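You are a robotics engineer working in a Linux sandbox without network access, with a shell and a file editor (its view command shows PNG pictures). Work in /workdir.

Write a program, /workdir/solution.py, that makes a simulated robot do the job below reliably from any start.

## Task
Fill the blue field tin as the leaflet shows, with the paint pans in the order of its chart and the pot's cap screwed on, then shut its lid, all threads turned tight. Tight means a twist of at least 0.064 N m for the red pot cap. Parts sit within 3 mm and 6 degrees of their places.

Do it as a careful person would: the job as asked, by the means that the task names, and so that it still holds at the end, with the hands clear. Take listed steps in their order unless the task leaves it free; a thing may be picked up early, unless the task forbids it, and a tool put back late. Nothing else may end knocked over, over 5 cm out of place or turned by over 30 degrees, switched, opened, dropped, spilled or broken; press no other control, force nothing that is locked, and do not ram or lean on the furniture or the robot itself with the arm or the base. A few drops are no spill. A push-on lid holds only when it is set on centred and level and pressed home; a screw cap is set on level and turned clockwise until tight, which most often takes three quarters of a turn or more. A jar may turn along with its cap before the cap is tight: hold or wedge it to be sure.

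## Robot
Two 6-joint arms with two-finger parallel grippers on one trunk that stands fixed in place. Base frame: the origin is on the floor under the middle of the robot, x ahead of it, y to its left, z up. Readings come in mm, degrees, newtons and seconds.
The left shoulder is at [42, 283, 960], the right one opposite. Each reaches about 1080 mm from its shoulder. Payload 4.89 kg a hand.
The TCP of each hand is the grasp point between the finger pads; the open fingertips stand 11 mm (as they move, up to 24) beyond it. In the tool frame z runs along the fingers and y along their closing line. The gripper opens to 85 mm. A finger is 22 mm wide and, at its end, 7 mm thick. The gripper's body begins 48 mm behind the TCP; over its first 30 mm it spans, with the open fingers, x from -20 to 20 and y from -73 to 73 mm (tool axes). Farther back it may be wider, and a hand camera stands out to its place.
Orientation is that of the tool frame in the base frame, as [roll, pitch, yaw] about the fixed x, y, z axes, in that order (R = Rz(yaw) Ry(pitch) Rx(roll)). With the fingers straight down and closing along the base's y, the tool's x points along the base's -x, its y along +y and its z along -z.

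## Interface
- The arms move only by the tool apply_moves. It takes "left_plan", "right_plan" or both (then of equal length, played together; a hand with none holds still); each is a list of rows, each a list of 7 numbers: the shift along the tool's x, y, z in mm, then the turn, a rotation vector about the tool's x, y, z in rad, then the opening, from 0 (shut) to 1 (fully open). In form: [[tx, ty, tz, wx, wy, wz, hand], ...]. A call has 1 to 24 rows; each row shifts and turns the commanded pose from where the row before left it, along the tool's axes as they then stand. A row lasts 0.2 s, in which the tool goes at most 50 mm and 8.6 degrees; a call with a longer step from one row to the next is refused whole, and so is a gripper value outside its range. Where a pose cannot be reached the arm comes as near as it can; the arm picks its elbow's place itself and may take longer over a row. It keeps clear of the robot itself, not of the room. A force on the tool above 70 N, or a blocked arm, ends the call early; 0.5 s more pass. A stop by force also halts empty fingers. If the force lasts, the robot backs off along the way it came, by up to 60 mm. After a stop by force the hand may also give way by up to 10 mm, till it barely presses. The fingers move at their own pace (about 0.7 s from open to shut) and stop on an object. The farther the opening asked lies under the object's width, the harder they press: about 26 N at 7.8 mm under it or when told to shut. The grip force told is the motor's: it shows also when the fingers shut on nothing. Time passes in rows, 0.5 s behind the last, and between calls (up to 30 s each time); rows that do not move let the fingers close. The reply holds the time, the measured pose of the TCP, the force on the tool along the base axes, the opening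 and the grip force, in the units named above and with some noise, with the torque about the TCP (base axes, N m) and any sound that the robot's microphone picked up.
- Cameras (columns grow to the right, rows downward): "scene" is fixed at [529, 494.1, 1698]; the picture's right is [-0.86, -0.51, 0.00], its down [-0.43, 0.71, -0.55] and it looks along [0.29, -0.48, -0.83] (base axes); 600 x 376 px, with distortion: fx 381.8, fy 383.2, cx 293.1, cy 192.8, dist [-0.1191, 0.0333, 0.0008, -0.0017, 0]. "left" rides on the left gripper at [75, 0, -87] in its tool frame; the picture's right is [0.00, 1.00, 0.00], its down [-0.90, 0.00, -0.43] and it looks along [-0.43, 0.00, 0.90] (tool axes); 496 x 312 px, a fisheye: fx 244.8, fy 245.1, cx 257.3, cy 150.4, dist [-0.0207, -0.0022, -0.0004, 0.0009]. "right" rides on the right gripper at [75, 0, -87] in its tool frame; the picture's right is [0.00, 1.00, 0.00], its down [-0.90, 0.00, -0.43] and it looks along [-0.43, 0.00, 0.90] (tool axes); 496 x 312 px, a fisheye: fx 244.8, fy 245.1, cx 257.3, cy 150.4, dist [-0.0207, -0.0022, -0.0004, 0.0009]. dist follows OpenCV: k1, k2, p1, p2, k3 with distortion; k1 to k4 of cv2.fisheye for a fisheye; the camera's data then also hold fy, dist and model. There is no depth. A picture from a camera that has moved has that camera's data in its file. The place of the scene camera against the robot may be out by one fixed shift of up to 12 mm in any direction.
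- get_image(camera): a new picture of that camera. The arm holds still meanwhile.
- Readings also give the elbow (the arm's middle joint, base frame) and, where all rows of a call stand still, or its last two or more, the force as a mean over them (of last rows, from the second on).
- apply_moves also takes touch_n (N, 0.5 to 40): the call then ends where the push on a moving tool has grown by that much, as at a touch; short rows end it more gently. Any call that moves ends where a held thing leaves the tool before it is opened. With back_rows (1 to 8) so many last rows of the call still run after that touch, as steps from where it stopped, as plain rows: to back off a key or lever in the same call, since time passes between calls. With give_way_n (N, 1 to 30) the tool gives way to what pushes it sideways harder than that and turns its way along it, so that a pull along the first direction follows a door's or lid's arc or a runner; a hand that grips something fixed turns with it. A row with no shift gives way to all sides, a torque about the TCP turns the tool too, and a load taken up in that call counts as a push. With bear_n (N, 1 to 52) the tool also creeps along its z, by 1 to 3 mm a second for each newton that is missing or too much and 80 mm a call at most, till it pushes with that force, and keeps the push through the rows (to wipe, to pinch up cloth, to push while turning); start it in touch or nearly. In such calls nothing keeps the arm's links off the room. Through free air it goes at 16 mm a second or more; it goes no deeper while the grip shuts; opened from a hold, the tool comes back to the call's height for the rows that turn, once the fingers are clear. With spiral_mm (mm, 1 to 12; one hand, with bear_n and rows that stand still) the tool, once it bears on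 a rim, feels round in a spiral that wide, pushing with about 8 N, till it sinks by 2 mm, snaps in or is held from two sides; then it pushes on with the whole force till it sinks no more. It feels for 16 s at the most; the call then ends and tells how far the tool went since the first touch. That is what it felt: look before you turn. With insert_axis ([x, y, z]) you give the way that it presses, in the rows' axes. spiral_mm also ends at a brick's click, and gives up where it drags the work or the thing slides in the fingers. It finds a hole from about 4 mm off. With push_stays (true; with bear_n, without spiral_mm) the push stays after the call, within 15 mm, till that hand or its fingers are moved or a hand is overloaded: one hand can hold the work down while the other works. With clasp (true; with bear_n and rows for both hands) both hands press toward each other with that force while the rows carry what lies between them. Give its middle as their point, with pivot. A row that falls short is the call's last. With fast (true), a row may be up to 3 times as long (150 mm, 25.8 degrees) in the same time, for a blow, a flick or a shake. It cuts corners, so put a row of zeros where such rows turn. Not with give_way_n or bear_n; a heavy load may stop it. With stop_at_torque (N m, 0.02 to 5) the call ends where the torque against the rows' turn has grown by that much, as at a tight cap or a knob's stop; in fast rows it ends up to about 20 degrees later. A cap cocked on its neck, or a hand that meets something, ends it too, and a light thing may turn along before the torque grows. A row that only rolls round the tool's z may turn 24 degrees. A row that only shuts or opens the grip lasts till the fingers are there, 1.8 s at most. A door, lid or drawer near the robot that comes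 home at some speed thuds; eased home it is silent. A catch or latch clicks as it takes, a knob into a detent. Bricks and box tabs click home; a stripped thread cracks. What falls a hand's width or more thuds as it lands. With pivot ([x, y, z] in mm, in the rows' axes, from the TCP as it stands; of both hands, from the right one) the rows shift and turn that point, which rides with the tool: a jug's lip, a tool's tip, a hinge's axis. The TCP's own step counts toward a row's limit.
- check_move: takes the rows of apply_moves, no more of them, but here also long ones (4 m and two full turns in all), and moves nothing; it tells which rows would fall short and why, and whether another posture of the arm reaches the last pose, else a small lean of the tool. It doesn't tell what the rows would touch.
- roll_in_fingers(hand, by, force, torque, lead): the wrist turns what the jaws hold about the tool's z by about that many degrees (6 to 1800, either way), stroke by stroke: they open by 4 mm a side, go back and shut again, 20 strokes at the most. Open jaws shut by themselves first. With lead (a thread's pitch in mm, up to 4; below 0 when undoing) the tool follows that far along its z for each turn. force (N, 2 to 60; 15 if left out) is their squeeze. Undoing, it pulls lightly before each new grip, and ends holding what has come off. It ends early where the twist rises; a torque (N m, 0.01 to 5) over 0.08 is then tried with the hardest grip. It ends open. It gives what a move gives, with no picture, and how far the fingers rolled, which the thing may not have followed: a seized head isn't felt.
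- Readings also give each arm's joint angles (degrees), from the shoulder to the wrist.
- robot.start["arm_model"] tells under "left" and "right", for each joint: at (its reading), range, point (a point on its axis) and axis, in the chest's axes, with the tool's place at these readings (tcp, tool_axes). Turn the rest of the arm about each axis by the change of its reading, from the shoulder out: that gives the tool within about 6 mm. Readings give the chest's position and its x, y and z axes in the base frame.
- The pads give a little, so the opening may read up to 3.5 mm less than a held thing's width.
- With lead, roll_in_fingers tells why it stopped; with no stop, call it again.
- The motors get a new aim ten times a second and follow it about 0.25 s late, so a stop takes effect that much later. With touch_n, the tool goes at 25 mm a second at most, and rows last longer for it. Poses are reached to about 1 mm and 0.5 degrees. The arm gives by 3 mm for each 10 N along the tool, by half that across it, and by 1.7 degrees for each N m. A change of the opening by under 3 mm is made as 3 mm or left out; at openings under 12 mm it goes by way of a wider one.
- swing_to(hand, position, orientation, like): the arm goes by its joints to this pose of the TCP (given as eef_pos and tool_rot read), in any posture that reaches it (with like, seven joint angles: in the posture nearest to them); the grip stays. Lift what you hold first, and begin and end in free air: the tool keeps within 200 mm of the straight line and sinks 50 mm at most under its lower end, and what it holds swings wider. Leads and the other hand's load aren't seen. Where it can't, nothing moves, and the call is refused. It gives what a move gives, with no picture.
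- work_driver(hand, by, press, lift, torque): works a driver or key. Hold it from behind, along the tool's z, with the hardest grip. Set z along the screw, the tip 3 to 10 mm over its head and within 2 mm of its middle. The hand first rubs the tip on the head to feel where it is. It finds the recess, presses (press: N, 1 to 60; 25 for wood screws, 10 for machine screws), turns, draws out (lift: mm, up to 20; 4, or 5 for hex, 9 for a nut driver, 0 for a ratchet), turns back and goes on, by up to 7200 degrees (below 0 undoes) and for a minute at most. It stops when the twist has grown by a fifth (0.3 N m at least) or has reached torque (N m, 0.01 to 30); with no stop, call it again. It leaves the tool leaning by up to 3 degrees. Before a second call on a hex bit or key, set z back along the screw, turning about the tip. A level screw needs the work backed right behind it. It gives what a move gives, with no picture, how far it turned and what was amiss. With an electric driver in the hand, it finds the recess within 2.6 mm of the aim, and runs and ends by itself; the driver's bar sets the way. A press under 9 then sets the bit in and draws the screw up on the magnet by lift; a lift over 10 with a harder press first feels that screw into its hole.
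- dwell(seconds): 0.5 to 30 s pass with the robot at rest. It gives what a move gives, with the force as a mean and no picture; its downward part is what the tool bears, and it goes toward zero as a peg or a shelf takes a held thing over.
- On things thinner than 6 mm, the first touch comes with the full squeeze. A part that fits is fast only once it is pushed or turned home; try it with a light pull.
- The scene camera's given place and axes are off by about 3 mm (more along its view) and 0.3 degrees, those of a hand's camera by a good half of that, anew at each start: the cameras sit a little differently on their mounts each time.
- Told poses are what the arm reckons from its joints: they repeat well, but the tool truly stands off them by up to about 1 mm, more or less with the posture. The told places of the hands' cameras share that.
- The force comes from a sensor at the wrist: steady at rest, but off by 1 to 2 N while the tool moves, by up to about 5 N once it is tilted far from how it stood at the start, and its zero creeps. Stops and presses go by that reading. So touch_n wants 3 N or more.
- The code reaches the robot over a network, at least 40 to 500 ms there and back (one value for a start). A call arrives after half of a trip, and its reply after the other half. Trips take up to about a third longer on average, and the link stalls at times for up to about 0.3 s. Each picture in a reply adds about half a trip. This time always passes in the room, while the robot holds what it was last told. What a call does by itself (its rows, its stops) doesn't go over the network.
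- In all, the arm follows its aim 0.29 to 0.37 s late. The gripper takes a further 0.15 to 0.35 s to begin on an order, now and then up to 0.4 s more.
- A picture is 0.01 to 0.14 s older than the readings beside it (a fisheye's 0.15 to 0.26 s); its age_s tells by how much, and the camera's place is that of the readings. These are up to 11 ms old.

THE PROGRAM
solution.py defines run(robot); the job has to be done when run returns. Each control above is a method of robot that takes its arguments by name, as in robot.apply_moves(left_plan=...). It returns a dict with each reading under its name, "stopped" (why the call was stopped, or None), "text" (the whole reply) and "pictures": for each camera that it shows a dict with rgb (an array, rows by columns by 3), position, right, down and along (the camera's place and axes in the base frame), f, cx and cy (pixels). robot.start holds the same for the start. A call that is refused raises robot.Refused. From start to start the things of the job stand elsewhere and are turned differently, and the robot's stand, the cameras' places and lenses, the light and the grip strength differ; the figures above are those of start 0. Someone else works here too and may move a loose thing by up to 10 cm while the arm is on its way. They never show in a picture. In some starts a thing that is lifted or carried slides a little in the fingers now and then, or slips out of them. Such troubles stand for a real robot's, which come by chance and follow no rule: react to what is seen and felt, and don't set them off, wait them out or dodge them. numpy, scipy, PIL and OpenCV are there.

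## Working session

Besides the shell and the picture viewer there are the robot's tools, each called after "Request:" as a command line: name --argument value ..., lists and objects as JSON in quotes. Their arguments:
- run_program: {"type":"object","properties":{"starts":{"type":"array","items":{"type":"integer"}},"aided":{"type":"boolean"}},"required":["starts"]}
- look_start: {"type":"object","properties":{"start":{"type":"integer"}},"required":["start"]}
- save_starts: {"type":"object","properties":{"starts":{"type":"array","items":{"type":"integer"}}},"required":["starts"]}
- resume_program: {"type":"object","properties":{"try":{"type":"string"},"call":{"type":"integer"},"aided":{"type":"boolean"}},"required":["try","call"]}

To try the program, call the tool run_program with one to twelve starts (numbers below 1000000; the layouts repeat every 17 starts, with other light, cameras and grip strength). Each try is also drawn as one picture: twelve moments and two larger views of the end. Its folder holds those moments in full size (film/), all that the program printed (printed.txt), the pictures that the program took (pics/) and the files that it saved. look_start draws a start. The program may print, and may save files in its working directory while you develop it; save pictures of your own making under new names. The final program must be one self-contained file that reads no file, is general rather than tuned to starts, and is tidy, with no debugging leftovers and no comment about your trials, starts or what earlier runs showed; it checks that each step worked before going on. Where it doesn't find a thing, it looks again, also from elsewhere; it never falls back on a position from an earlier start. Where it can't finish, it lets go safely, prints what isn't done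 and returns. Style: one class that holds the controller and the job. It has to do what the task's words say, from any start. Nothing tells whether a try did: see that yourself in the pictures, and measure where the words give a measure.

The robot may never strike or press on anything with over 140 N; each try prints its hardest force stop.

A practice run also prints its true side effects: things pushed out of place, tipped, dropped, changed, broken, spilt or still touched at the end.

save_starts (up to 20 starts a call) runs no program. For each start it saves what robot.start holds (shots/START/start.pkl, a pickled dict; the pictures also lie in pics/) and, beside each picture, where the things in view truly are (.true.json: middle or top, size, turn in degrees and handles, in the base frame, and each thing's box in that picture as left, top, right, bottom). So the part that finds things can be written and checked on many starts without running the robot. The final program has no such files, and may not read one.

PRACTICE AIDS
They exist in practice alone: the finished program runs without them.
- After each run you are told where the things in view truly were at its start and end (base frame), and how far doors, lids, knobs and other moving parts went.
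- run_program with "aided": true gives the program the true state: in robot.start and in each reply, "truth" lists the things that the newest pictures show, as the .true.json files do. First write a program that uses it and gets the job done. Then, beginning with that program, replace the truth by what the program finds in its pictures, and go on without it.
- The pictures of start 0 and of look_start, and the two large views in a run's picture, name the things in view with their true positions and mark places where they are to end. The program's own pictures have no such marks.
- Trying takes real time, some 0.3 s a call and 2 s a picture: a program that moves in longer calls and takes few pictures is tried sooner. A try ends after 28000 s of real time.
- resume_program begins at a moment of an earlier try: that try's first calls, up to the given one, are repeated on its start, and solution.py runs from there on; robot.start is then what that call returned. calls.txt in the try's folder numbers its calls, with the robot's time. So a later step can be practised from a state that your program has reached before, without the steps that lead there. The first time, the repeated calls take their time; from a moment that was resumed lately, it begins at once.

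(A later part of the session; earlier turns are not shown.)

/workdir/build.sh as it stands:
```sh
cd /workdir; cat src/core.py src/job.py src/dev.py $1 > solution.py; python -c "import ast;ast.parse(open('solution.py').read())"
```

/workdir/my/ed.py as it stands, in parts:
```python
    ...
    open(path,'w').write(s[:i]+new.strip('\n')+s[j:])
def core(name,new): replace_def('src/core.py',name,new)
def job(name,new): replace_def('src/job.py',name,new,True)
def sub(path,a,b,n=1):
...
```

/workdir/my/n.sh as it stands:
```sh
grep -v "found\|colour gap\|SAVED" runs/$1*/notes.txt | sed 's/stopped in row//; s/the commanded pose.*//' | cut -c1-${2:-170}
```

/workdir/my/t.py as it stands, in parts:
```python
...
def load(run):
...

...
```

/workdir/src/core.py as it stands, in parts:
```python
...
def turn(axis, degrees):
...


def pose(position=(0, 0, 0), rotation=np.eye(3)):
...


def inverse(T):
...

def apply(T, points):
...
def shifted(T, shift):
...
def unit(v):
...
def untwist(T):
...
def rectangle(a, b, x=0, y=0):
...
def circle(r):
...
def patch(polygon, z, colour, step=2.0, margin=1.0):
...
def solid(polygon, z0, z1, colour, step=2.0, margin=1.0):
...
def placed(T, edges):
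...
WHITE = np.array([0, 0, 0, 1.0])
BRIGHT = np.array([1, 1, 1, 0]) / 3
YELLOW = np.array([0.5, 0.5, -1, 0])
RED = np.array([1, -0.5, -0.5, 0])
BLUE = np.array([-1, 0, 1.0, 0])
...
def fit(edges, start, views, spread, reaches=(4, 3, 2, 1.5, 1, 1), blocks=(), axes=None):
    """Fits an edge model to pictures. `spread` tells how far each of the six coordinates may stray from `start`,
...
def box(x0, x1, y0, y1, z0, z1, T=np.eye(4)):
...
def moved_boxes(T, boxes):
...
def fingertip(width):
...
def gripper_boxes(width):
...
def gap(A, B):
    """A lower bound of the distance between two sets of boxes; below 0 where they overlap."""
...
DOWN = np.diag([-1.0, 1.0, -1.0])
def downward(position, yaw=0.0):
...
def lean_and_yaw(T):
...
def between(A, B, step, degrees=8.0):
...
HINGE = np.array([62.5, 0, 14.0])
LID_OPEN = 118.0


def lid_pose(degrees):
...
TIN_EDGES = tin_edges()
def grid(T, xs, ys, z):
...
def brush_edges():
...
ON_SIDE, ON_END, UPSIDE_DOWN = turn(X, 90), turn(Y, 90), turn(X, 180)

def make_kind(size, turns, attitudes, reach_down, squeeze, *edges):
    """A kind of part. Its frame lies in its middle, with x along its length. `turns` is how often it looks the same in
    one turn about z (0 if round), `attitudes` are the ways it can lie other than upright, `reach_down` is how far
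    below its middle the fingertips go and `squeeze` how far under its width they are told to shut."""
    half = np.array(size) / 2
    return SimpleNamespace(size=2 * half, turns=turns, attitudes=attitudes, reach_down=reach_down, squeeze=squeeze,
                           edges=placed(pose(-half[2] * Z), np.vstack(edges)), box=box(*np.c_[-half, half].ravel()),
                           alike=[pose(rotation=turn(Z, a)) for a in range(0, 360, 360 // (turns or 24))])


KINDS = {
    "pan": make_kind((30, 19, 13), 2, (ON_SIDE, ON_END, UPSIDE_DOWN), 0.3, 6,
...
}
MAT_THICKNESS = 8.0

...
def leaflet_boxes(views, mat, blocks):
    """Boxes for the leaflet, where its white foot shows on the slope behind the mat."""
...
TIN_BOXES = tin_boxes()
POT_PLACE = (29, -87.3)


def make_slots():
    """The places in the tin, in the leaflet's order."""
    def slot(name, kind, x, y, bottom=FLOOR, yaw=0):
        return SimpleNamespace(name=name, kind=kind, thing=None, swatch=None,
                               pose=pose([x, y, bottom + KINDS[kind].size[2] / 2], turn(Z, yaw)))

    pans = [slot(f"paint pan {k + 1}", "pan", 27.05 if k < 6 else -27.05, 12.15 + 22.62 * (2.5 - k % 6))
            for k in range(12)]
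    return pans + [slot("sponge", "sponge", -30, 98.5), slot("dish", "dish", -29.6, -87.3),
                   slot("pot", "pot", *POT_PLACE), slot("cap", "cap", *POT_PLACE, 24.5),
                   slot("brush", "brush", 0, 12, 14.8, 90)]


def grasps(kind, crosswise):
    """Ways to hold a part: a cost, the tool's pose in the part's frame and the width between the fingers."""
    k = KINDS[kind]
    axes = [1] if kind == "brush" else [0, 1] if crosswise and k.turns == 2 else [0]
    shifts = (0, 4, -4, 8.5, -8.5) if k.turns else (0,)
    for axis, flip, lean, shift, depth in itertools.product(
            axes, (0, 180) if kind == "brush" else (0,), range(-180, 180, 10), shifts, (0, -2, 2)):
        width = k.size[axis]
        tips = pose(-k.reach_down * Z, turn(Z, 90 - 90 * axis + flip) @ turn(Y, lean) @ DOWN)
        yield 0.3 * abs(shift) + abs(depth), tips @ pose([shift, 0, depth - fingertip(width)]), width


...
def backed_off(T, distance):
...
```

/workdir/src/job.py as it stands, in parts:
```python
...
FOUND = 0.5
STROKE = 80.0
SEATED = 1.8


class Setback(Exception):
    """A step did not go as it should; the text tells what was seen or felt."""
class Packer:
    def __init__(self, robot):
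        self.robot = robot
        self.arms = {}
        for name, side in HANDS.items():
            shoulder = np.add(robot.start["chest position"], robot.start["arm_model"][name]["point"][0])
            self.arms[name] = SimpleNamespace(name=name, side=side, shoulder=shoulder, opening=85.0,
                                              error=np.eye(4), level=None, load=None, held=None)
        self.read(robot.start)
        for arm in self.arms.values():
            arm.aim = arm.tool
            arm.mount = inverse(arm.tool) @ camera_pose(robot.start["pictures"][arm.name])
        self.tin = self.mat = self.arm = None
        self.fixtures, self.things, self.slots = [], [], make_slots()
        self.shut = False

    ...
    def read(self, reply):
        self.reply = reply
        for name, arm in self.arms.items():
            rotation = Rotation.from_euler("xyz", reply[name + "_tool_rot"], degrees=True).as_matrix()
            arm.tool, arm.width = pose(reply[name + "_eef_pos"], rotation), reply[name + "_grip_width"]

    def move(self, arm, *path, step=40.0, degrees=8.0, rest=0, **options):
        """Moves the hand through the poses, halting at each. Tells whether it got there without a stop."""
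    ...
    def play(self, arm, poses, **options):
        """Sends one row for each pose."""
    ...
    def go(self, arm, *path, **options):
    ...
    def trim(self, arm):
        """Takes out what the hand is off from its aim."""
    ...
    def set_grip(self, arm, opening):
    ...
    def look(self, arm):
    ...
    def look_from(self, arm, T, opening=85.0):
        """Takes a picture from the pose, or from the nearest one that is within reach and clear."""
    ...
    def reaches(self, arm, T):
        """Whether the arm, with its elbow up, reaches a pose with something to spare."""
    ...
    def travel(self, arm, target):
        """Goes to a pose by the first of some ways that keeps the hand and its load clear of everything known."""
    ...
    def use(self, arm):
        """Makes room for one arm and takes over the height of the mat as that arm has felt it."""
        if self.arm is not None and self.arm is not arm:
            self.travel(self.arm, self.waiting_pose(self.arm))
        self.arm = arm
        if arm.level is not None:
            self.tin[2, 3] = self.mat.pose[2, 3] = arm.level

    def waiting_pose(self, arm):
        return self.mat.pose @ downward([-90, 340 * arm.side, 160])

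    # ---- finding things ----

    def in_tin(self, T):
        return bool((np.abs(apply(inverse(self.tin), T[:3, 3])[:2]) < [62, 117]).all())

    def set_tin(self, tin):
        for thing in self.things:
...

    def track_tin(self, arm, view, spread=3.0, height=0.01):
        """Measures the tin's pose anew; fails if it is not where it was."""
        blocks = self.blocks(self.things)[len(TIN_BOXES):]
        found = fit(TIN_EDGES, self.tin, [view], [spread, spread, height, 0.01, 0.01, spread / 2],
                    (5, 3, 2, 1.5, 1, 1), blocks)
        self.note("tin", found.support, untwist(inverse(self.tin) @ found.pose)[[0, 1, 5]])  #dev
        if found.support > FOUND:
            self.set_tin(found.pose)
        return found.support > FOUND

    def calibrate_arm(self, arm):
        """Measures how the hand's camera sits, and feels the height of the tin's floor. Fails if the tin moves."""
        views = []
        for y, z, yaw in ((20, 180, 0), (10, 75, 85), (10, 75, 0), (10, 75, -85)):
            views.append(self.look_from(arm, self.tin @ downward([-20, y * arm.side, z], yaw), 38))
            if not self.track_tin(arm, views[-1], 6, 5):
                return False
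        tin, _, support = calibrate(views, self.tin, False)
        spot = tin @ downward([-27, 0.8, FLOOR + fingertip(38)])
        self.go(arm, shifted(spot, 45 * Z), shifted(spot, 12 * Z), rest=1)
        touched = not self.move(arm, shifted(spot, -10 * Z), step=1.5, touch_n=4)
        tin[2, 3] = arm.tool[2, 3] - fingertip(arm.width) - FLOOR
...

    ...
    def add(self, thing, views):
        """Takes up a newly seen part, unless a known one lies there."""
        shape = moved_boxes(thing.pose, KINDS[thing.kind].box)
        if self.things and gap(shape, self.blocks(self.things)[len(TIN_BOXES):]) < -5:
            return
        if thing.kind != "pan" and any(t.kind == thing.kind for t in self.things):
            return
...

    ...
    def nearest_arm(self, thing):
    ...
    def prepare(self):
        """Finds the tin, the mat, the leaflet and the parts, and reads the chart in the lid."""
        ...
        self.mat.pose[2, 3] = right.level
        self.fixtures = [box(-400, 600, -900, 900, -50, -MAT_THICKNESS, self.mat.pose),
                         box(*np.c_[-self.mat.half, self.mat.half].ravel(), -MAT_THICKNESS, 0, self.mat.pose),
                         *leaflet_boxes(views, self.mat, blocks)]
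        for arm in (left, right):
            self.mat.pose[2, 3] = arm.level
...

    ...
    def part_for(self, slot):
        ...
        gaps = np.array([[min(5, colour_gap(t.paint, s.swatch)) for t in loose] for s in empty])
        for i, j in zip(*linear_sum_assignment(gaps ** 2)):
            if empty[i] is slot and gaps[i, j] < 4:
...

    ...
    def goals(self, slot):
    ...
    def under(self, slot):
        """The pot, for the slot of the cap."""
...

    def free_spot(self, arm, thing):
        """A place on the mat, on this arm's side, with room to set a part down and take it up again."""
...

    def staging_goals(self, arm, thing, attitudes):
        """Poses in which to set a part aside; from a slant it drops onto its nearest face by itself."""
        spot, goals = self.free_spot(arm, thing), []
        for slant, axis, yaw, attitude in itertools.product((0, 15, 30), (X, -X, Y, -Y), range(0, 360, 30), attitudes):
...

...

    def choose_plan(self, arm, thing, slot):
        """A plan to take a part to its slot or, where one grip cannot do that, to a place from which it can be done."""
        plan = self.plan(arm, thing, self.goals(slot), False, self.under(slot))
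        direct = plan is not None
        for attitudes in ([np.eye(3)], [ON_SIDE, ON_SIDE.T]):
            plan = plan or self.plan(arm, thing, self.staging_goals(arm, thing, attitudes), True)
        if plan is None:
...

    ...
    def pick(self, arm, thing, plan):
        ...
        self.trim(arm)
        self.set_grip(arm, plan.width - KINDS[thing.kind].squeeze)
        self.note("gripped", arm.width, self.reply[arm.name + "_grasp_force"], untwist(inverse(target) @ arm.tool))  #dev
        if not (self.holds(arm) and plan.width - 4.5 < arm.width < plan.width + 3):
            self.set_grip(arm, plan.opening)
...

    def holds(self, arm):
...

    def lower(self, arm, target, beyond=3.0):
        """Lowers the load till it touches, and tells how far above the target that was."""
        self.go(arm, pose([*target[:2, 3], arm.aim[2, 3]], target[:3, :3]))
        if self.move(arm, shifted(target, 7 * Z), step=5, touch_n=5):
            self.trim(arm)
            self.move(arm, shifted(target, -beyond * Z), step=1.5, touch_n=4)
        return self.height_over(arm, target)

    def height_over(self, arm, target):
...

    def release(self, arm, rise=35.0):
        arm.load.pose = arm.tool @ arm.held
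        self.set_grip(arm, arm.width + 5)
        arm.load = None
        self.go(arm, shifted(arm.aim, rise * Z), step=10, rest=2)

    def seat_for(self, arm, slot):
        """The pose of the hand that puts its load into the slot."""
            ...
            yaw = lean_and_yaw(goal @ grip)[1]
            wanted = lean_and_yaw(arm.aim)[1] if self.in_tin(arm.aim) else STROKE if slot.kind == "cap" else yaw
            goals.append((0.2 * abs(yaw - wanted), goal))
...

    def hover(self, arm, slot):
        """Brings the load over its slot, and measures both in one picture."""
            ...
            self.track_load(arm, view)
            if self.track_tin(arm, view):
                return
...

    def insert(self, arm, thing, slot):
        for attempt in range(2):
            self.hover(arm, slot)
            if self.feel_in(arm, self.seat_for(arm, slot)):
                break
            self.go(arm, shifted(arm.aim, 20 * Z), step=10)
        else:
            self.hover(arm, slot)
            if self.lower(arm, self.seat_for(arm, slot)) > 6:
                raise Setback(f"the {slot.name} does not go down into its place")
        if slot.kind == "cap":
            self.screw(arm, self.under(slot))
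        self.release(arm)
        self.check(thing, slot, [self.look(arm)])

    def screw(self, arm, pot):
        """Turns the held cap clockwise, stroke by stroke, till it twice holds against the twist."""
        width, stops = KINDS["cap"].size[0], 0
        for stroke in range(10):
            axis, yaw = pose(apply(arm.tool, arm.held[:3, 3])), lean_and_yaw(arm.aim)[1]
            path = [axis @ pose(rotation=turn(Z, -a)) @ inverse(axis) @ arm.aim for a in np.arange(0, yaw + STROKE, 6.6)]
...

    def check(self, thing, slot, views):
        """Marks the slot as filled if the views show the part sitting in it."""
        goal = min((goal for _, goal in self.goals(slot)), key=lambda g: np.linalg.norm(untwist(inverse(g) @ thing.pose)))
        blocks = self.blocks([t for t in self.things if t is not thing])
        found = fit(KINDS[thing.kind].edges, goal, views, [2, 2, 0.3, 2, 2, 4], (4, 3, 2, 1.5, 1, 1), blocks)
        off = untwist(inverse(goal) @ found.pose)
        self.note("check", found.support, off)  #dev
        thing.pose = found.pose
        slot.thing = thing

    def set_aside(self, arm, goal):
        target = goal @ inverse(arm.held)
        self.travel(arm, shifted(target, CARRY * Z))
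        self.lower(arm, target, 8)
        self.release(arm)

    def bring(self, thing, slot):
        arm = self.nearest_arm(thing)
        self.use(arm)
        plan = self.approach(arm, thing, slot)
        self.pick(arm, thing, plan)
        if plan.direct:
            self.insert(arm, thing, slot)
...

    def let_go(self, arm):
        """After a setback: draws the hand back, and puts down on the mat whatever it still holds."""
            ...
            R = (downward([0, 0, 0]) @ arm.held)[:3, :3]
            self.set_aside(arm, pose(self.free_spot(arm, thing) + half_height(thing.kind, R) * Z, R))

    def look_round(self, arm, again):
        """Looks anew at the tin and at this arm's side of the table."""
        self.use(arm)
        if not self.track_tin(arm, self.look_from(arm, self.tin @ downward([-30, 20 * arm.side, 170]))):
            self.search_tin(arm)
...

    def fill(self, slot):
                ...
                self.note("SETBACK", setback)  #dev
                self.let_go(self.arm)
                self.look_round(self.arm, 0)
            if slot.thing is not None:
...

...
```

View /workdir/pics/a3.png

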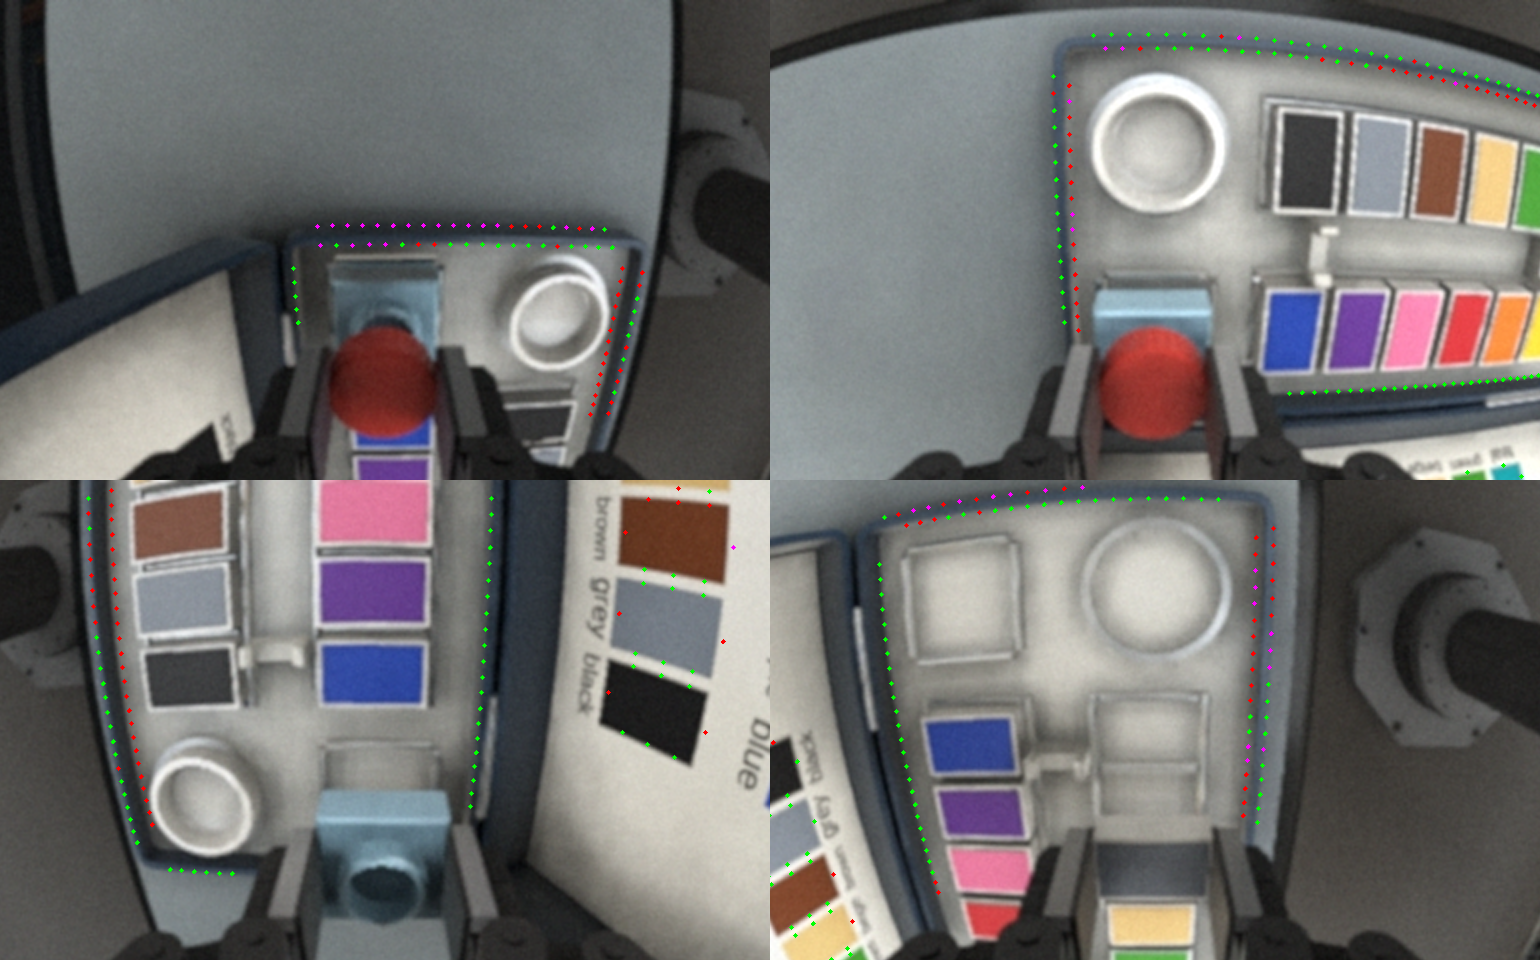

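```bash
cd /workdir && grep -h -B4 -A2 "left the tool" runs/016_start{17,21,22}/notes.txt | cut -c1-220; sh my/n.sh 016_start17 150 | grep -B6 -A3 SETBACK | sed -n 12,60p
```

```text
  94   179 p27  close look 0.91 flat 0.00 [ 0.5  0.2 -0.   0.  -0.   0.2]
  94   179 p27  colour gap 1.10 [1.1 2.5]
  99   186 p27  gripped 30.00 23.40 [-0.1 -0.3 -0.5 -0.1  0.2 -0.1]
 101   188 p28  held 0.84 [-1.2 -0.  -0.3 -0.  -1.1  0.3]
 102      REPLY right joints allow a turn about the tool's z of: [130.0, -210.0] | stopped in row 6 (right hand): the held thing left the tool; the commanded pose is now the measured one
 102   190 p28  SETBACK the right hand did not get through: stopped in row 6 (right hand): the held thing left the tool; the commanded pose is now the measured one
 105   195 p29  tin 0.95 [0.2 0.8 0.1]
 111   202 p32  found pan [  14.6 -326.7    6.5] 0.01 0.88
--
 454   645 p77  check 0.59 [ 0.4  0.1  0.   0.3 -0.  -0.2]
 454   645 p77  SAVED paint pan 12
 454   645 p77  PLAN sponge left True 0.61 flat [ 0.  -0.   0.  31.1] [ -0.   -0.    0.  -89.6] 46.00 [ 0.   0.  21.9]
 456   650 p78  close look 0.91 flat 0.00 [ 0.2 -0.2 -0.  -0.  -0.  -0.2]
 461      REPLY left joints allow a turn about the tool's z of: [210.0, -130.0] | stopped in row 1 (left hand): the held thing left the tool; the commanded pose is now the measured one
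 461   658 p78  gripped 29.70 3.60 [-0.6 -0.7  0.   0.1  0.  -0.3]
 463   659 p79  held 0.92 [  0.4   0.    0.   -0.  -15.3   0.1]
--
 480   683 p83  found pan [170.4 442.8   1.5] 90.00 0.58
 480   683 p83  PLAN sponge left True 0.45 flat [ 0.   0.  -0.  -0.1] [ -0.   -0.    0.  -89.8] 46.00 [ 0.   0.  21.9]
 482   692 p84  close look 0.91 flat 0.00 [ 0.  -0.4 -0.  -0.   0.   0.1]
 487   699 p84  gripped 28.70 1.20 [-0.3 -0.4  0.  -0.1 -0.2 -0.2]
 488      REPLY left joints allow a turn about the tool's z of: [180.0, -160.0] | stopped in row 1 (left hand): the held thing left the tool; the commanded pose is now the measured one
 488   699 p84  SETBACK the left hand did not get through: stopped in row 1 (left hand): the held thing left the tool; the commanded pose is now the measured one
 491   704 p85  tin 0.90 [-0.1  0.3  0. ]
 497   711 p88  found brush [116.6 242.4  10.7] 1.36 0.85
 305   501 p62  lowered [-0.   0.4  2.1] [0.0, 1.7, -0.2] 89.79
 307   504 p62  lowered [ 0.3 -0.9  3.5] [0.3, 2.0, -0.1] 89.79
 309   507 p62  lowered [0.3 0.4 0. ] [0.4, 0.9, 1.1] 89.79
 312   511 p63  check 0.88 [ 0.2 -0.4  0.   0.1  0.1 -0.1]
 312   511 p63  PLAN paint pan 10 left False 6.30 flat [ 0.  -0.   0.  -0.1] [-0.  0.  0. -0.] 44.00 [-8.8  0.  25.6]
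 314   526 p64  close look 0.49 flat 90.00 [ 0.  -0.  -0.3 -0.  -0.   0. ]
 316   530 p64  SETBACK the left hand did not get through:  5 (left hand): the force on the tool changed by as much as was asked; 
 319   536 p65  tin 0.95 [-0.3 -1.   0.2]
 326   553 p68  PLAN paint pan 10 right False 11.90 flat [39.3 -7.5  0.  79.1] [ 0. 20. -0. -0.] 44.00 [ 0.2  0.  23.4]
 328   564 p69  close look 0.90 flat 90.00 [ 0.9  0.  -0.5 -0.  -0.1 -0. ]
```

```bash
cd /workdir && grep -A22 "^ 454 .*SAVED" runs/016_start21/notes.txt | cut -c1-200; grep -A40 "^ 488 .*SETBACK" runs/016_start21/notes.txt | cut -c1-150| head -24; grep "found" runs/016_start17/notes.txt | sed -n 1,60p | cut -c1-100 | awk '$1<70 || ($1>100 && $1<115)'
```

```text
 454   645 p77  SAVED paint pan 12
 454   645 p77  PLAN sponge left True 0.61 flat [ 0.  -0.   0.  31.1] [ -0.   -0.    0.  -89.6] 46.00 [ 0.   0.  21.9]
 456   650 p78  close look 0.91 flat 0.00 [ 0.2 -0.2 -0.  -0.  -0.  -0.2]
 461      REPLY left joints allow a turn about the tool's z of: [210.0, -130.0] | stopped in row 1 (left hand): the held thing left the tool; the commanded pose is now the measured one
 461   658 p78  gripped 29.70 3.60 [-0.6 -0.7  0.   0.1  0.  -0.3]
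 463   659 p79  held 0.92 [  0.4   0.    0.   -0.  -15.3   0.1]
 463   659 p79  SETBACK the sponge does not go in as it is held
 470   671 p79  lowered [ 0.9 -0.1 -3.1] [0.2, 0.1, 0.4] 0.00
 474   677 p80  tin 0.91 [-0.2 -0.4 -0.3]
 480   683 p83  found brush [116.7 242.6  10.2] 1.93 0.88
 480   683 p83  found sponge [ 28.8 252.2   8. ] 0.00 0.89
 480   683 p83  found dish [-56.2 402.   -1. ] 0.01 0.80
 480   683 p83  found pan [170.4 442.8   1.5] 90.00 0.58
 480   683 p83  PLAN sponge left True 0.45 flat [ 0.   0.  -0.  -0.1] [ -0.   -0.    0.  -89.8] 46.00 [ 0.   0.  21.9]
 482   692 p84  close look 0.91 flat 0.00 [ 0.  -0.4 -0.  -0.   0.   0.1]
 487   699 p84  gripped 28.70 1.20 [-0.3 -0.4  0.  -0.1 -0.2 -0.2]
 488      REPLY left joints allow a turn about the tool's z of: [180.0, -160.0] | stopped in row 1 (left hand): the held thing left the tool; the commanded pose is now the measured one
 488   699 p84  SETBACK the left hand did not get through: stopped in row 1 (left hand): the held thing left the tool; the commanded pose is now the measured one
 491   704 p85  tin 0.90 [-0.1  0.3  0. ]
 497   711 p88  found brush [116.6 242.4  10.7] 1.36 0.85
 497   711 p88  found sponge [ 25.4 235.2   8. ] 0.00 0.93
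 497   711 p88  found dish [-55.8 401.6  -1. ] 0.01 0.78
 497   711 p88  found pan [170.7 443.    1.5] 90.00 0.61
 488   699 p84  SETBACK the left hand did not get through: stopped in row 1 (left hand): the held thing left the tool; the commanded pose is now the m
 491   704 p85  tin 0.90 [-0.1  0.3  0. ]
 497   711 p88  found brush [116.6 242.4  10.7] 1.36 0.85
 497   711 p88  found sponge [ 25.4 235.2   8. ] 0.00 0.93
 497   711 p88  found dish [-55.8 401.6  -1. ] 0.01 0.78
 497   711 p88  found pan [170.7 443.    1.5] 90.00 0.61
 497   711 p88  PLAN sponge left True 0.47 flat [ 0.   0.  -0.   3.2] [ -0.   -0.    0.  -89.8] 46.00 [ 0.   0.  21.9]
 499   720 p89  close look 0.93 flat 0.00 [ 0.3 -0.3 -0.  -0.  -0.  -0.3]
 502   725 p89  gripped 29.00 1.00 [ 0.3  0.2 -0.2  0.1 -0.1 -0.2]
 503   726 p89  SETBACK the fingers did not shut well on the sponge
 506   731 p90  tin 0.87 [-0.4 -0.5  0. ]
 512   737 p93  found brush [116.8 242.9  11.1] 0.69 0.85
 512   737 p93  found sponge [ 25.2 235.7   8. ] 0.00 0.89
 512   737 p93  found dish [-55.4 402.1  -1. ] 0.01 0.78
 512   737 p93  found pan [170.8 442.8   1.5] 90.00 0.61
 512   737 p93  PLAN sponge left True 0.47 flat [ 0.  -0.   0.   3.1] [ -0.   -0.    0.  -89.8] 46.00 [ 0.   0.  21.9]
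 514   748 p94  close look 0.94 flat 0.00 [ 0.2 -0.4 -0.  -0.   0.  -0.1]
 517   752 p94  gripped 29.00 3.70 [ 0.   0.  -0.5 -0.2  0.1 -0. ]
 519   754 p95  held 0.98 [-2.9  0.   3.8 -0.  -0.3  0.1]
 521   758 p96  held 0.96 [-0.3  0.   0.2  0.   0.7 -0.1]
 521   758 p96  tin 0.79 [ 0.6  0.2 -0. ]
 525   764 p96  lowered [-0.  -0.4  0. ] [-0.3, -0.2, 0.7] 90.14
 528   767 p97  check 0.93 [-0.8 -0.6  0.   0.   0.2 -0.1]
 528   767 p97  SAVED sponge
  43    73 p16  found brush [114.9 239.1  11. ] 0.13 0.89
  43    73 p16  found pan [ 22.5 167.4   6.2] 0.01 0.77
  43    73 p16  found pan [-12.8 295.5   6.2] 0.01 0.75
  43    73 p16  found pan [  7.4 224.2   6.2] 0.00 0.78
  43    73 p16  found pan [ 31.9 379.    3. ] 34.58 0.78
  43    73 p16  found pan [ 75.5 204.4   6.2] 0.01 0.72
  43    73 p16  found pan [-53.  201.3   6.2] 0.00 0.79
  43    73 p16  found sponge [-56.5 382.1   5.3] 17.72 0.96
  43    73 p16  found dish [117.3 388.8  -1.3] 0.00 0.73
  43    73 p16  found pan [168.3 439.5   1.2] 90.00 0.61
  43    73 p16  found pan [  15.2 -327.2    6.5] 0.00 0.88
  43    73 p16  found pan [  14.2 -271.1    6.5] 0.01 0.80
  43    73 p16  found pan [ 111.5 -269.9    6.5] 0.00 0.87
  43    73 p16  found pan [ 126.6 -360.2    6.5] 0.01 0.83
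  43    73 p16  found pot [ 121.3 -190.5   12. ] 0.00 0.74
  43    73 p16  found pan [ -67.  -288.2    6.5] 0.00 0.86
  43    73 p16  found pan [ -14.4 -384.     1.5] 90.00 0.90
  43    73 p16  found cap [  84.2 -365.4    6. ] 0.00 0.94
 111   202 p32  found pan [  14.6 -326.7    6.5] 0.01 0.88
 111   202 p32  found pan [  15.2 -233.9    6.5] 0.00 0.82
 111   202 p32  found pan [ 111.  -269.4    6.5] 0.00 0.86
 111   202 p32  found pot [ 121.  -190.1   12. ] 0.01 0.74
 111   202 p32  found pan [ -67.6 -287.5    6.5] 0.01 0.87
 111   202 p32  found pan [ -15.1 -383.5    1.5] 90.00 0.93
 111   202 p32  found cap [  83.6 -364.8    6. ] 0.00 0.97
```

```bash
cd /workdir && cp src/core.py my/core_016.py && cp src/job.py my/job_016.py && cat > my/e1.py <<'E'
import sys; sys.path.insert(0,'my')
from ed import *
sub('core','''def make_kind(size, turns, attitudes, reach_down, squeeze, *edges):
    """A kind of part. Its frame lies in its middle, with x along its length. `turns` is how often it looks the same in
    one turn about z (0 if round), `attitudes` are the ways it can lie other than upright, `reach_down` is how far
    below its middle the fingertips go and `squeeze` how far under its width they are told to shut."""
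    half = np.array(size) / 2
    return SimpleNamespace(size=2 * half, turns=turns, attitudes=attitudes, reach_down=reach_down, squeeze=squeeze,''',
'''def make_kind(size, turns, attitudes, reach_down, press, *edges):
    """A kind of part. Its frame lies in its middle, with x along its length. `turns` is how often it looks the same in
    one turn about z (0 if round), `attitudes` are the ways it can lie other than upright, `reach_down` is how far
    below its middle the fingertips go and `press` is the push that takes it into its place."""
    half = np.array(size) / 2
    return SimpleNamespace(size=2 * half, turns=turns, attitudes=attitudes, reach_down=reach_down, press=press,''')
s=open('src/core.py').read(); i=s.index('KINDS = {'); j=s.index('MAT_THICKNESS =')
s=s[:i]+'''PAINT_EDGES = patch(rectangle(13.75, 8.25), 12.5, -WHITE)
KINDS = {
    "pan": make_kind((30, 19, 13), 2, (ON_SIDE, ON_END, UPSIDE_DOWN), 0.3, 15,
                     PAINT_EDGES, solid(rectangle(15.1, 9.6), 0.8, 13, WHITE)),
    "sponge": make_kind((32, 22, 16), 2, (ON_SIDE, ON_END), 1.5, 3,
                        solid(rectangle(15.9, 10.75), 1.0, 15.2, YELLOW, 2, 2)),
    "dish": make_kind((36, 36, 14), 0, (), 0.8, 12,
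                      solid(circle(18.1), 0.8, 14, WHITE), patch(circle(15.3), 14, -WHITE)),
    "pot": make_kind((32, 32, 24), 4, (ON_SIDE,), 5.5, 15,
                     solid(rectangle(16.1, 16.1), 0.6, 15.6, BLUE, 2, 2), patch(circle(8.75), 24, -BRIGHT)),
    "cap": make_kind((28, 28, 12), 0, (ON_SIDE,), 2.0, 10, solid(circle(14), 0.3, 11.7, RED)),
    "brush": make_kind((170, 11, 11), 1, (), 3.0, 10, brush_edges()),
}
'''+s[j:]
open('src/core.py','w').write(s)
sub('core','slot("sponge", "sponge", -30, 98.5)','slot("sponge", "sponge", -30, 98.7)')
sub('core','shifts = (0, 4, -4, 8.5, -8.5)','shifts = (0, 4, -4, 8, -8, 10, -10)')
open('src/core.py','a').write('''

def lid_hold(degrees, side):
    """The hand's pose in the tin's frame at which its lower finger bears the lid's edge at that angle."""
    lean, depth = (np.interp(degrees, *table) for table in (((10, 70, 112), (55, 20, 12)), ((1.5, 22), (0, 20))))
    R = turn(Y, -lean) @ turn(Z, 90 * side) @ DOWN
    edge = apply(lid_pose(degrees), [-124, 50 * side, 0])
    return pose(edge - R @ [0, side * LID_JAWS / 2, fingertip(LID_JAWS) - depth], R)
''')
sub('core','LID_OPEN = 118.0\n','LID_OPEN, LID_TOP, LID_JAWS = 118.0, 36.0, 48.0\n')
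sub('core','POT_PLACE = (29, -87.3)\n','POT_PLACE = (29, -87.3)\nTHREAD = 4.0\n')

sub('job','SEATED = 1.8\n','SEATED = 1.3\nSQUEEZE = 6.0\nTIGHT = 0.11\n')
sub('job','plan.width - KINDS[thing.kind].squeeze','plan.width - SQUEEZE')
sub('job','plan.width - 4.5 < arm.width','plan.width - SQUEEZE < arm.width')
sub('job','''arm.tool, arm.width = pose(reply[name + "_eef_pos"], rotation), reply[name + "_grip_width"]
''','''arm.tool, arm.width = pose(reply[name + "_eef_pos"], rotation), reply[name + "_grip_width"]
            arm.force, arm.torque = (np.array(reply[name + key]) for key in ("_contact_force", "_ft_torque"))
''')
job('waiting_pose','''
    def waiting_pose(self, arm):
        return downward([470, self.mat.pose[1, 3] + 450 * arm.side, self.mat.pose[2, 3] + 250])

    def serves(self, arm, point):
        """Whether the hand can work at a point from above without getting near the other, waiting hand."""
        return (arm.side * apply(inverse(self.mat.pose), point)[1] > -240
                and all(self.reaches(arm, downward(point + z * Z)) for z in (15, 80)))
''')
job('track_tin','''
    def track_tin(self, arm, views, spread=3.0, height=0.01):
        """Measures the tin's pose anew, helped by the pans that sit in it; fails if it is not where it was."""
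        seated = [placed(shifted(s.pose, -6.5 * Z), PAINT_EDGES[::2]) for s in self.slots if s.kind == "pan" and s.thing]
        blocks = moved_boxes(pose(-2 * Z), self.blocks(self.things)[len(TIN_BOXES):])
        found = fit(np.vstack([TIN_EDGES, *seated]), self.tin, views, [spread, spread, height, 0.01, 0.01, spread / 2],
                    (5, 3, 2, 1.5, 1, 1), blocks)
        self.note("tin", found.support, untwist(inverse(self.tin) @ found.pose)[[0, 1, 5]])  #dev
        if found.support > FOUND:
            self.set_tin(found.pose)
        return found.support > FOUND
''')
sub('job','self.track_tin(arm, views[-1]','self.track_tin(views[-1:]',0)
sub('job','self.track_tin(arm, view)','self.track_tin([view])')
sub('job','self.track_tin(arm, self.look_from(arm, self.tin @ downward([-30, 20 * arm.side, 170])))','self.track_tin([self.look_from(arm, self.tin @ downward([-30, 20 * arm.side, 170]))])')
sub('job','def track_tin(self, arm, views','def track_tin(self, views')
sub('job','''        if self.things and gap(shape, self.blocks(self.things)[len(TIN_BOXES):]) < -5:
            return
''','''        if gap(shape, np.vstack([self.blocks(self.things), *self.leaflet])) < -5:
            return
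''')
sub('job','unless a known one lies there','unless something known is in its place')
sub('job','''        self.fixtures = [box(-400, 600, -900, 900, -50, -MAT_THICKNESS, self.mat.pose),
                         box(*np.c_[-self.mat.half, self.mat.half].ravel(), -MAT_THICKNESS, 0, self.mat.pose),
                         *leaflet_boxes(views, self.mat, blocks)]
''','''        self.leaflet = leaflet_boxes(views, self.mat, blocks)
        self.fixtures = [box(-400, 600, -900, 900, -50, -MAT_THICKNESS, self.mat.pose),
                         box(*np.c_[-self.mat.half, self.mat.half].ravel(), -MAT_THICKNESS, 0, self.mat.pose),
                         *self.leaflet]
''')
sub('job','self.fixtures, self.things, self.slots = [], [], make_slots()','self.leaflet, self.fixtures, self.things, self.slots = [], [], [], make_slots()')
sub('job','linear_sum_assignment(gaps ** 2)','linear_sum_assignment(gaps ** 2 - [4 * t.support for t in loose])')
job('free_spot','''
    def free_spot(self, arm, thing, slot):
        """A place on the mat with room to set a part down, from which an arm can take it on to its slot."""
        world = np.vstack([self.blocks([t for t in self.things if t is not thing]), *self.fixtures[2:]])
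        takers = [a for a in self.arms.values() if self.serves(a, apply(self.tin, slot.pose[:3, 3]))]
        points = grid(self.mat.pose, np.arange(-80, 61, 10.0), arm.side * np.arange(100, 331, 10.0), 0).reshape(-1, 3)
        return max(points, key=lambda p: (self.serves(arm, p), any(self.serves(a, p) for a in takers),
                                          min(70, gap(box(-1, 1, -1, 1, 0, 99, pose(p))[None], world))
                                          - 0.02 * np.linalg.norm(p - thing.pose[:3, 3])))
''')
sub('job','def staging_goals(self, arm, thing, attitudes)','def staging_goals(self, arm, thing, slot, attitudes)')
sub('job','spot, goals = self.free_spot(arm, thing), []','spot, goals = self.free_spot(arm, thing, slot), []')
sub('job','self.staging_goals(arm, thing, attitudes)','self.staging_goals(arm, thing, slot, attitudes)')
sub('job','''    def choose_plan(self, arm, thing, slot):''','''    def direct_plan(self, arm, thing, slot):
        return self.plan(arm, thing, self.goals(slot), False, self.under(slot))

    def choose_arm(self, thing, slot):
        """The nearer arm, unless only the other one can take the part straight to its slot."""
        near = self.nearest_arm(thing)
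        far = next(a for a in self.arms.values() if a is not near)
        if self.serves(far, thing.pose[:3, 3]) and not self.direct_plan(near, thing, slot):
            return far if self.direct_plan(far, thing, slot) else near
        return near

    def choose_plan(self, arm, thing, slot):''')
sub('job','''        plan = self.plan(arm, thing, self.goals(slot), False, self.under(slot))
        direct''','''        plan = self.direct_plan(arm, thing, slot)
        direct''')
job('lower','''
    def lower(self, arm, target, beyond=3.0):
        """Lowers the load over the target till it touches."""
        self.go(arm, pose([*target[:2, 3], arm.aim[2, 3]], target[:3, :3]))
        if self.move(arm, shifted(target, 7 * Z), step=5, touch_n=5):
            self.trim(arm)
            self.move(arm, shifted(target, -beyond * Z), step=1.5, touch_n=4)
''')
job('height_over','')
job('feel_in','''
    def press_in(self, arm, target):
        """Presses the load into its place. Where it stays on a rim, the side push of the rim's bevel or else the
        torque tells which way it has to go. Gives how far above the target it ends."""
        aim, press = target, KINDS[arm.load.kind].press
        for attempt in range(3):
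            if attempt:
                self.go(arm, shifted(arm.aim, 5 * Z), step=3)
            self.lower(arm, aim)
            touch = arm.tool[:3, 3] - target[:3, 3]  #dev
            force, torque = arm.force, arm.torque
            self.move(arm, rest=9, bear_n=press)
            if not self.holds(arm):
                raise Setback(f"the {arm.load.kind} has slipped out of the fingers")
            force, torque, height = arm.force - force, arm.torque - torque, arm.tool[2, 3] - target[2, 3]
            self.note("pressed", touch, arm.tool[:3, 3] - target[:3, 3], force, 100 * torque, lean_and_yaw(target)[1])  #dev
            if height < SEATED:
                break
            side_push = force * [1, 1, 0]
            way = 0.8 * unit(side_push) if np.linalg.norm(side_push) > 0.2 * press else 1.6 * unit(np.cross(torque, Z))
            aim = pose([*arm.tool[:2, 3], target[2, 3]] + way, target[:3, :3])
        return height
''')
job('release','''
    def release(self, arm, rise=35.0):
        arm.load.pose = arm.tool @ arm.held
        self.set_grip(arm, arm.opening + SQUEEZE + 5)
        arm.load = None
        self.go(arm, shifted(arm.aim, rise * Z), step=10, rest=2)
''')
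sub('job','wanted = lean_and_yaw(arm.aim)[1] if self.in_tin(arm.aim) else STROKE if slot.kind == "cap" else yaw','wanted = lean_and_yaw(arm.aim)[1] if self.in_tin(arm.aim) else 0 if slot.kind == "cap" else yaw')
job('insert','''
    def insert(self, arm, thing, slot):
        for attempt in range(2):
            if attempt:
                self.go(arm, shifted(arm.aim, 20 * Z), step=10)
            self.hover(arm, slot)
            height = self.press_in(arm, self.seat_for(arm, slot))
            if height < SEATED or slot.kind == "cap" and height < 3:
                break
        if height > 6:
            raise Setback(f"the {slot.name} does not go down into its place")
        if slot.kind == "cap":
            self.screw(arm)
        self.release(arm)
        views = [self.look(arm)]
        above = downward(thing.pose[:3, 3] + 65 * Z, lean_and_yaw(arm.aim)[1]) @ pose(-85 * X)
        views.append(self.look_from(arm, above, arm.opening))
        self.track_tin(views)
        self.check(thing, slot, views)
''')
job('screw','''
    def turn_cap(self, arm, degrees, rest=0, **options):
        """Turns the held cap clockwise about its axis while bearing on it. Tells whether nothing stopped that."""
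        axis = pose(apply(arm.tool, arm.held[:3, 3]))
        angles = np.linspace(0, degrees, int(np.ceil(abs(degrees) / 7)) + 1)[1:]
        path = [axis @ pose(rotation=turn(Z, -a)) @ inverse(axis) @ arm.aim for a in angles]
        return self.play(arm, path + path[-1:] * rest, bear_n=8, **options)

    def screw(self, arm):
        """Screws the held cap on, stroke by stroke. Once it gets stiff, small steps go on till the twist is tight."""
        width, free = KINDS["cap"].size[0], arm.torque[2]
        for _ in range(10):
            if not self.turn_cap(arm, lean_and_yaw(arm.aim)[1] + STROKE, stop_at_torque=0.06):
                self.note("stiff", arm.tool[:3, 3] - self.tin[:3, 3], lean_and_yaw(arm.tool)[1], 100 * arm.torque)  #dev
                for _ in range(10):
                    self.turn_cap(arm, 3, rest=4)
                    self.note("step", lean_and_yaw(arm.tool)[1], arm.force, 100 * arm.torque, 100 * free)  #dev
                    if arm.torque[2] - free > TIGHT:
                        return
            self.note("stroke", arm.tool[:3, 3] - self.tin[:3, 3], lean_and_yaw(arm.tool)[1], arm.force, 100 * arm.torque)  #dev
            self.set_grip(arm, width + 10)
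            self.go(arm, downward([*arm.tool[:2, 3], self.tin[2, 3] + 24.5 + fingertip(width)], STROKE))
            self.trim(arm)
            free = arm.torque[2]
            self.set_grip(arm, width - SQUEEZE)
            arm.held[:2, 3] = 0
        raise Setback("the cap does not get tight")
''')
job('check','''
    def check(self, thing, slot, views):
        """Measures a part that was put into a slot, and marks the slot as filled only if it sits well."""
        kind = KINDS[thing.kind]
        goal = min((T for _, T in self.goals(slot)), key=lambda T: np.linalg.norm(untwist(inverse(T) @ thing.pose)))
        goal = shifted(goal, -THREAD * Z * (slot.kind == "cap"))
        blocks = self.blocks([t for t in self.things if t is not thing and t is not self.under(slot)])
        found = None
        for start in [goal] + [goal @ pose(2 * Z, turn(axis, 12)) for axis in (X, -X, Y, -Y)]:
            other = fit(kind.edges, start, views, [2, 2, 2, 6, 6, 4], (4, 3, 2, 1.5, 1, 1), blocks)
            if found is None or other.evidence > found.evidence + 4:
                found = other
        off = untwist(inverse(goal) @ found.pose)
        if slot.kind == "brush":
            off[3] = 0
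        self.note("check", slot.name, found.support, off)  #dev
        sits = np.linalg.norm(off[:3]) < 2.6 and np.linalg.norm(off[3:6 if kind.turns else 5]) < 5
        slot.thing = thing if sits and found.support > FOUND else None
        thing.pose, thing.flat = (goal, True) if slot.thing else (found.pose, False)
        if found.support < FOUND:
            self.things = [t for t in self.things if t is not thing]
''')
sub('job','''        arm = self.nearest_arm(thing)
        self.use(arm)
        plan = self.approach''','''        arm = self.choose_arm(thing, slot)
        self.use(arm)
        plan = self.approach''')
sub('job','def let_go(self, arm):','def let_go(self, arm, slot):')
sub('job','self.free_spot(arm, thing) + half','self.free_spot(arm, thing, slot) + half')
sub('job','''                self.let_go(self.arm)
                self.look_round(self.arm, 0)''','''                self.let_go(self.arm, slot)
                self.look_round(self.nearest_arm(thing) if thing else self.arm, 0)''')
job('run','''
    def shut_lid(self):
        """Takes the lid's edge loosely between the jaws, eases it down and presses it home."""
        arm = min(self.arms.values(), key=lambda a: np.linalg.norm(a.shoulder - self.tin[:3, 3]))
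        self.use(arm)
        path = [self.tin @ lid_hold(a, arm.side) for a in (*np.linspace(LID_OPEN - 6, 22, 13), 17, 12, 8, 4, 1.5)]
        arm.opening = LID_JAWS
        self.travel(arm, backed_off(path[0], 55))
        self.note("lid", arm.force); self.look(arm)  #dev
        self.go(arm, path[0], step=5, touch_n=6)
        self.note("lid", arm.force); self.look(arm)  #dev
        for k in range(0, len(path) - 1, 3):  #dev
            r = self.play(arm, [T for a, b in zip(path[k:k + 3], path[k + 1:]) for T in between(a, b, 6, 4)], touch_n=10)
            self.note("lid", r, arm.force); self.look(arm)  #dev
        self.go(arm, shifted(arm.aim, -25 * self.tin[:3, 0]), step=4)
        self.note("lid", arm.force); self.look(arm)  #dev
        spot = self.tin @ downward([-45, 0, LID_TOP + fingertip(0)])
        self.go(arm, shifted(arm.aim, 60 * Z))
        arm.opening = 0
        self.go(arm, shifted(spot, 50 * Z), rest=2)
        self.look(arm)  #dev
        self.move(arm, shifted(spot, -6 * Z), step=3, touch_n=3)
        self.note("lid touch", arm.tool[:3, 3] - spot[:3, 3], arm.force)  #dev
        for press in (4, 10, 20, 4):
            self.move(arm, rest=8, bear_n=press)
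            self.note("lid press", arm.tool[:3, 3] - spot[:3, 3], arm.force)  #dev
        self.go(arm, shifted(spot, 80 * Z), rest=2)
        self.look(arm)  #dev

    def run(self):
        self.prepare()
        for slot in self.slots:
            self.fill(slot)
            self.save(slot.name)  #dev
        self.shut_lid()
''')
s=open('src/job.py').read().replace('\n\n\n\n    def','\n\n    def').replace('\n\n\n    def','\n\n    def'); open('src/job.py','w').write(s)
E
python my/e1.py && sh build.sh && cat > my/a4.py <<'E'
import sys; sys.path.insert(0,'.')
import pickle
from solution import *
st=pickle.load(open('runs/016_start17/state/558.pkl','rb'))
j=Packer.__new__(Packer); vars(j).update(st)
base=np.vstack([moved_boxes(j.tin,TIN_BOXES[:7]),j.blocks(j.things)[len(TIN_BOXES):],*j.fixtures])
G=gripper_boxes(LID_JAWS)
for a in (112,100,85,70,55,40,30,22,17,12,8,4,1.5):
    T=j.tin@lid_hold(a,1); B=moved_boxes(T,G)
    def lid(b): return moved_boxes(j.tin,[box(-124,-1,-116,116,19.5,22.5,lid_pose(b)),box(-124,-120.5,-116,116,0,22.5,lid_pose(b))])
    free=[b for b in np.arange(a-3,a+25,.5) if gap(B,lid(b))>-0.05]
    print(a,'world gap %.1f'%gap(B,base),'lid free',free[:1],free[-1:],j.reaches(j.arms['left'],T),j.reaches(j.arms['left'],backed_off(T,55)),T[:3,3])
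E
python my/a4.py
```

```text
112 world gap 90.6 lid free [np.float64(113.5)] [np.float64(136.5)] False False [920.3  -5.3 893. ]
100 world gap 92.7 lid free [np.float64(101.0)] [np.float64(124.5)] True True [895.2  -5.3 901. ]
85 world gap 90.8 lid free [np.float64(85.5)] [np.float64(109.5)] True True [862.4  -5.3 903.6]
70 world gap 83.8 lid free [np.float64(70.0)] [np.float64(82.0)] True True [830.4  -5.2 897.7]
55 world gap 69.1 lid free [np.float64(55.0)] [np.float64(66.5)] True True [800.   -5.2 886. ]
40 world gap 49.4 lid free [np.float64(40.0)] [np.float64(51.5)] True True [774.   -5.2 867.1]
30 world gap 36.4 lid free [np.float64(30.0)] [np.float64(40.5)] True True [759.9  -5.2 851.2]
22 world gap 23.6 lid free [np.float64(22.0)] [np.float64(31.5)] True True [750.9  -5.2 836.9]
17 world gap 17.6 lid free [np.float64(17.0)] [np.float64(26.5)] True True [742.5  -5.2 830.5]
12 world gap 12.9 lid free [np.float64(12.0)] [np.float64(22.0)] True True [734.7  -5.2 823.4]
8 world gap 8.1 lid free [np.float64(8.0)] [np.float64(18.0)] True True [729.5  -5.2 817.3]
4 world gap 2.7 lid free [np.float64(4.0)] [np.float64(13.5)] True True [725.4  -5.2 810.9]
1.5 world gap 2.3 lid free [np.float64(0.0)] [np.float64(11.5)] True True [723.1  -5.2 806.9]
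```

```bash
cd /workdir && cat > my/e2.py <<'E'
import sys; sys.path.insert(0,'my')
from ed import *
core('lid_hold','''
def lid_hold(degrees, side):
    """The hand's pose in the tin's frame with the lid's edge between the jaws. The upper finger draws the lid on while
    it stands by itself; lower down it rests on the lower finger and at last slides off its tip."""
    drawn = np.interp(degrees, (55, 65), (0, 1))
    depth = np.interp(degrees, (1.5, 22, 55, 65), (0, 20, 20, 14))
    R = turn(Y, -np.interp(degrees, (10, 70), (55, 24))) @ turn(Z, 90 * side) @ DOWN
    edge = apply(lid_pose(degrees), [-124, 60 * side, 22.5 * drawn])
    return pose(edge - R @ [0, side * LID_JAWS * (0.5 - drawn), fingertip(LID_JAWS) - depth], R)
''')
sub('job','(*np.linspace(LID_OPEN - 6, 22, 13), 17, 12, 8, 4, 1.5)','(*np.linspace(LID_OPEN + 5, 65, 9), 55, 47, 39, 31, 22, 17, 12, 8, 4, 1.5)')
E
python my/e2.py && sh build.sh && sed -i 's/for a in (112,100,85,70,55/for a in (123,118,112,100,85,65,60,55/; s/np.arange(a-3,a+25,.5)/np.arange(a-20,a+20,.5)/' my/a4.py && python my/a4.py | sed 's/np.float64//g'
cat > my/x3.py <<'E'
def _exp(j):
    j.leaflet=j.fixtures[2:3]
    for a in j.arms.values(): a.force=a.torque=np.zeros(3)
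    j.shut_lid()
RESUME=('/workdir/runs/016_start17/state/558.pkl',558,_exp)
E
sh build.sh my/x3.py
```

```text
123 world gap 59.9 lid free [(114.5)] [(142.5)] True True [912.2   4.7 860.4]
118 world gap 64.1 lid free [(106.5)] [(137.5)] True True [903.9   4.7 867.6]
112 world gap 67.8 lid free [(97.5)] [(131.5)] True True [893.1   4.7 875.2]
100 world gap 74.6 lid free [(85.5)] [(119.5)] True True [869.5   4.7 886.8]
85 world gap 78.9 lid free [(72.5)] [(104.5)] True True [837.4   4.8 894.1]
65 world gap 73.3 lid free [(53.5)] [(84.5)] True True [794.    4.8 889.4]
60 world gap 71.6 lid free [(54.5)] [(65.5)] True True [796.4   4.8 888.5]
55 world gap 69.4 lid free [(35.0)] [(66.5)] True True [799.3   4.8 887. ]
40 world gap 48.7 lid free [(20.0)] [(51.5)] True True [773.4   4.8 867.7]
30 world gap 36.5 lid free [(10.0)] [(41.0)] True True [759.5   4.8 851.5]
22 world gap 21.0 lid free [(2.0)] [(32.0)] True True [750.6   4.8 837.1]
17 world gap 15.4 lid free [(-3.0)] [(26.5)] True True [742.3   4.8 830.6]
12 world gap 12.9 lid free [(-8.0)] [(22.0)] True True [734.6   4.8 823.5]
8 world gap 8.1 lid free [(-12.0)] [(18.0)] True True [729.5   4.8 817.3]
4 world gap 2.7 lid free [(-16.0)] [(13.5)] True True [725.4   4.8 810.9]
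1.5 world gap 2.3 lid free [(-18.5)] [(11.5)] True True [723.1   4.8 806.9]
```

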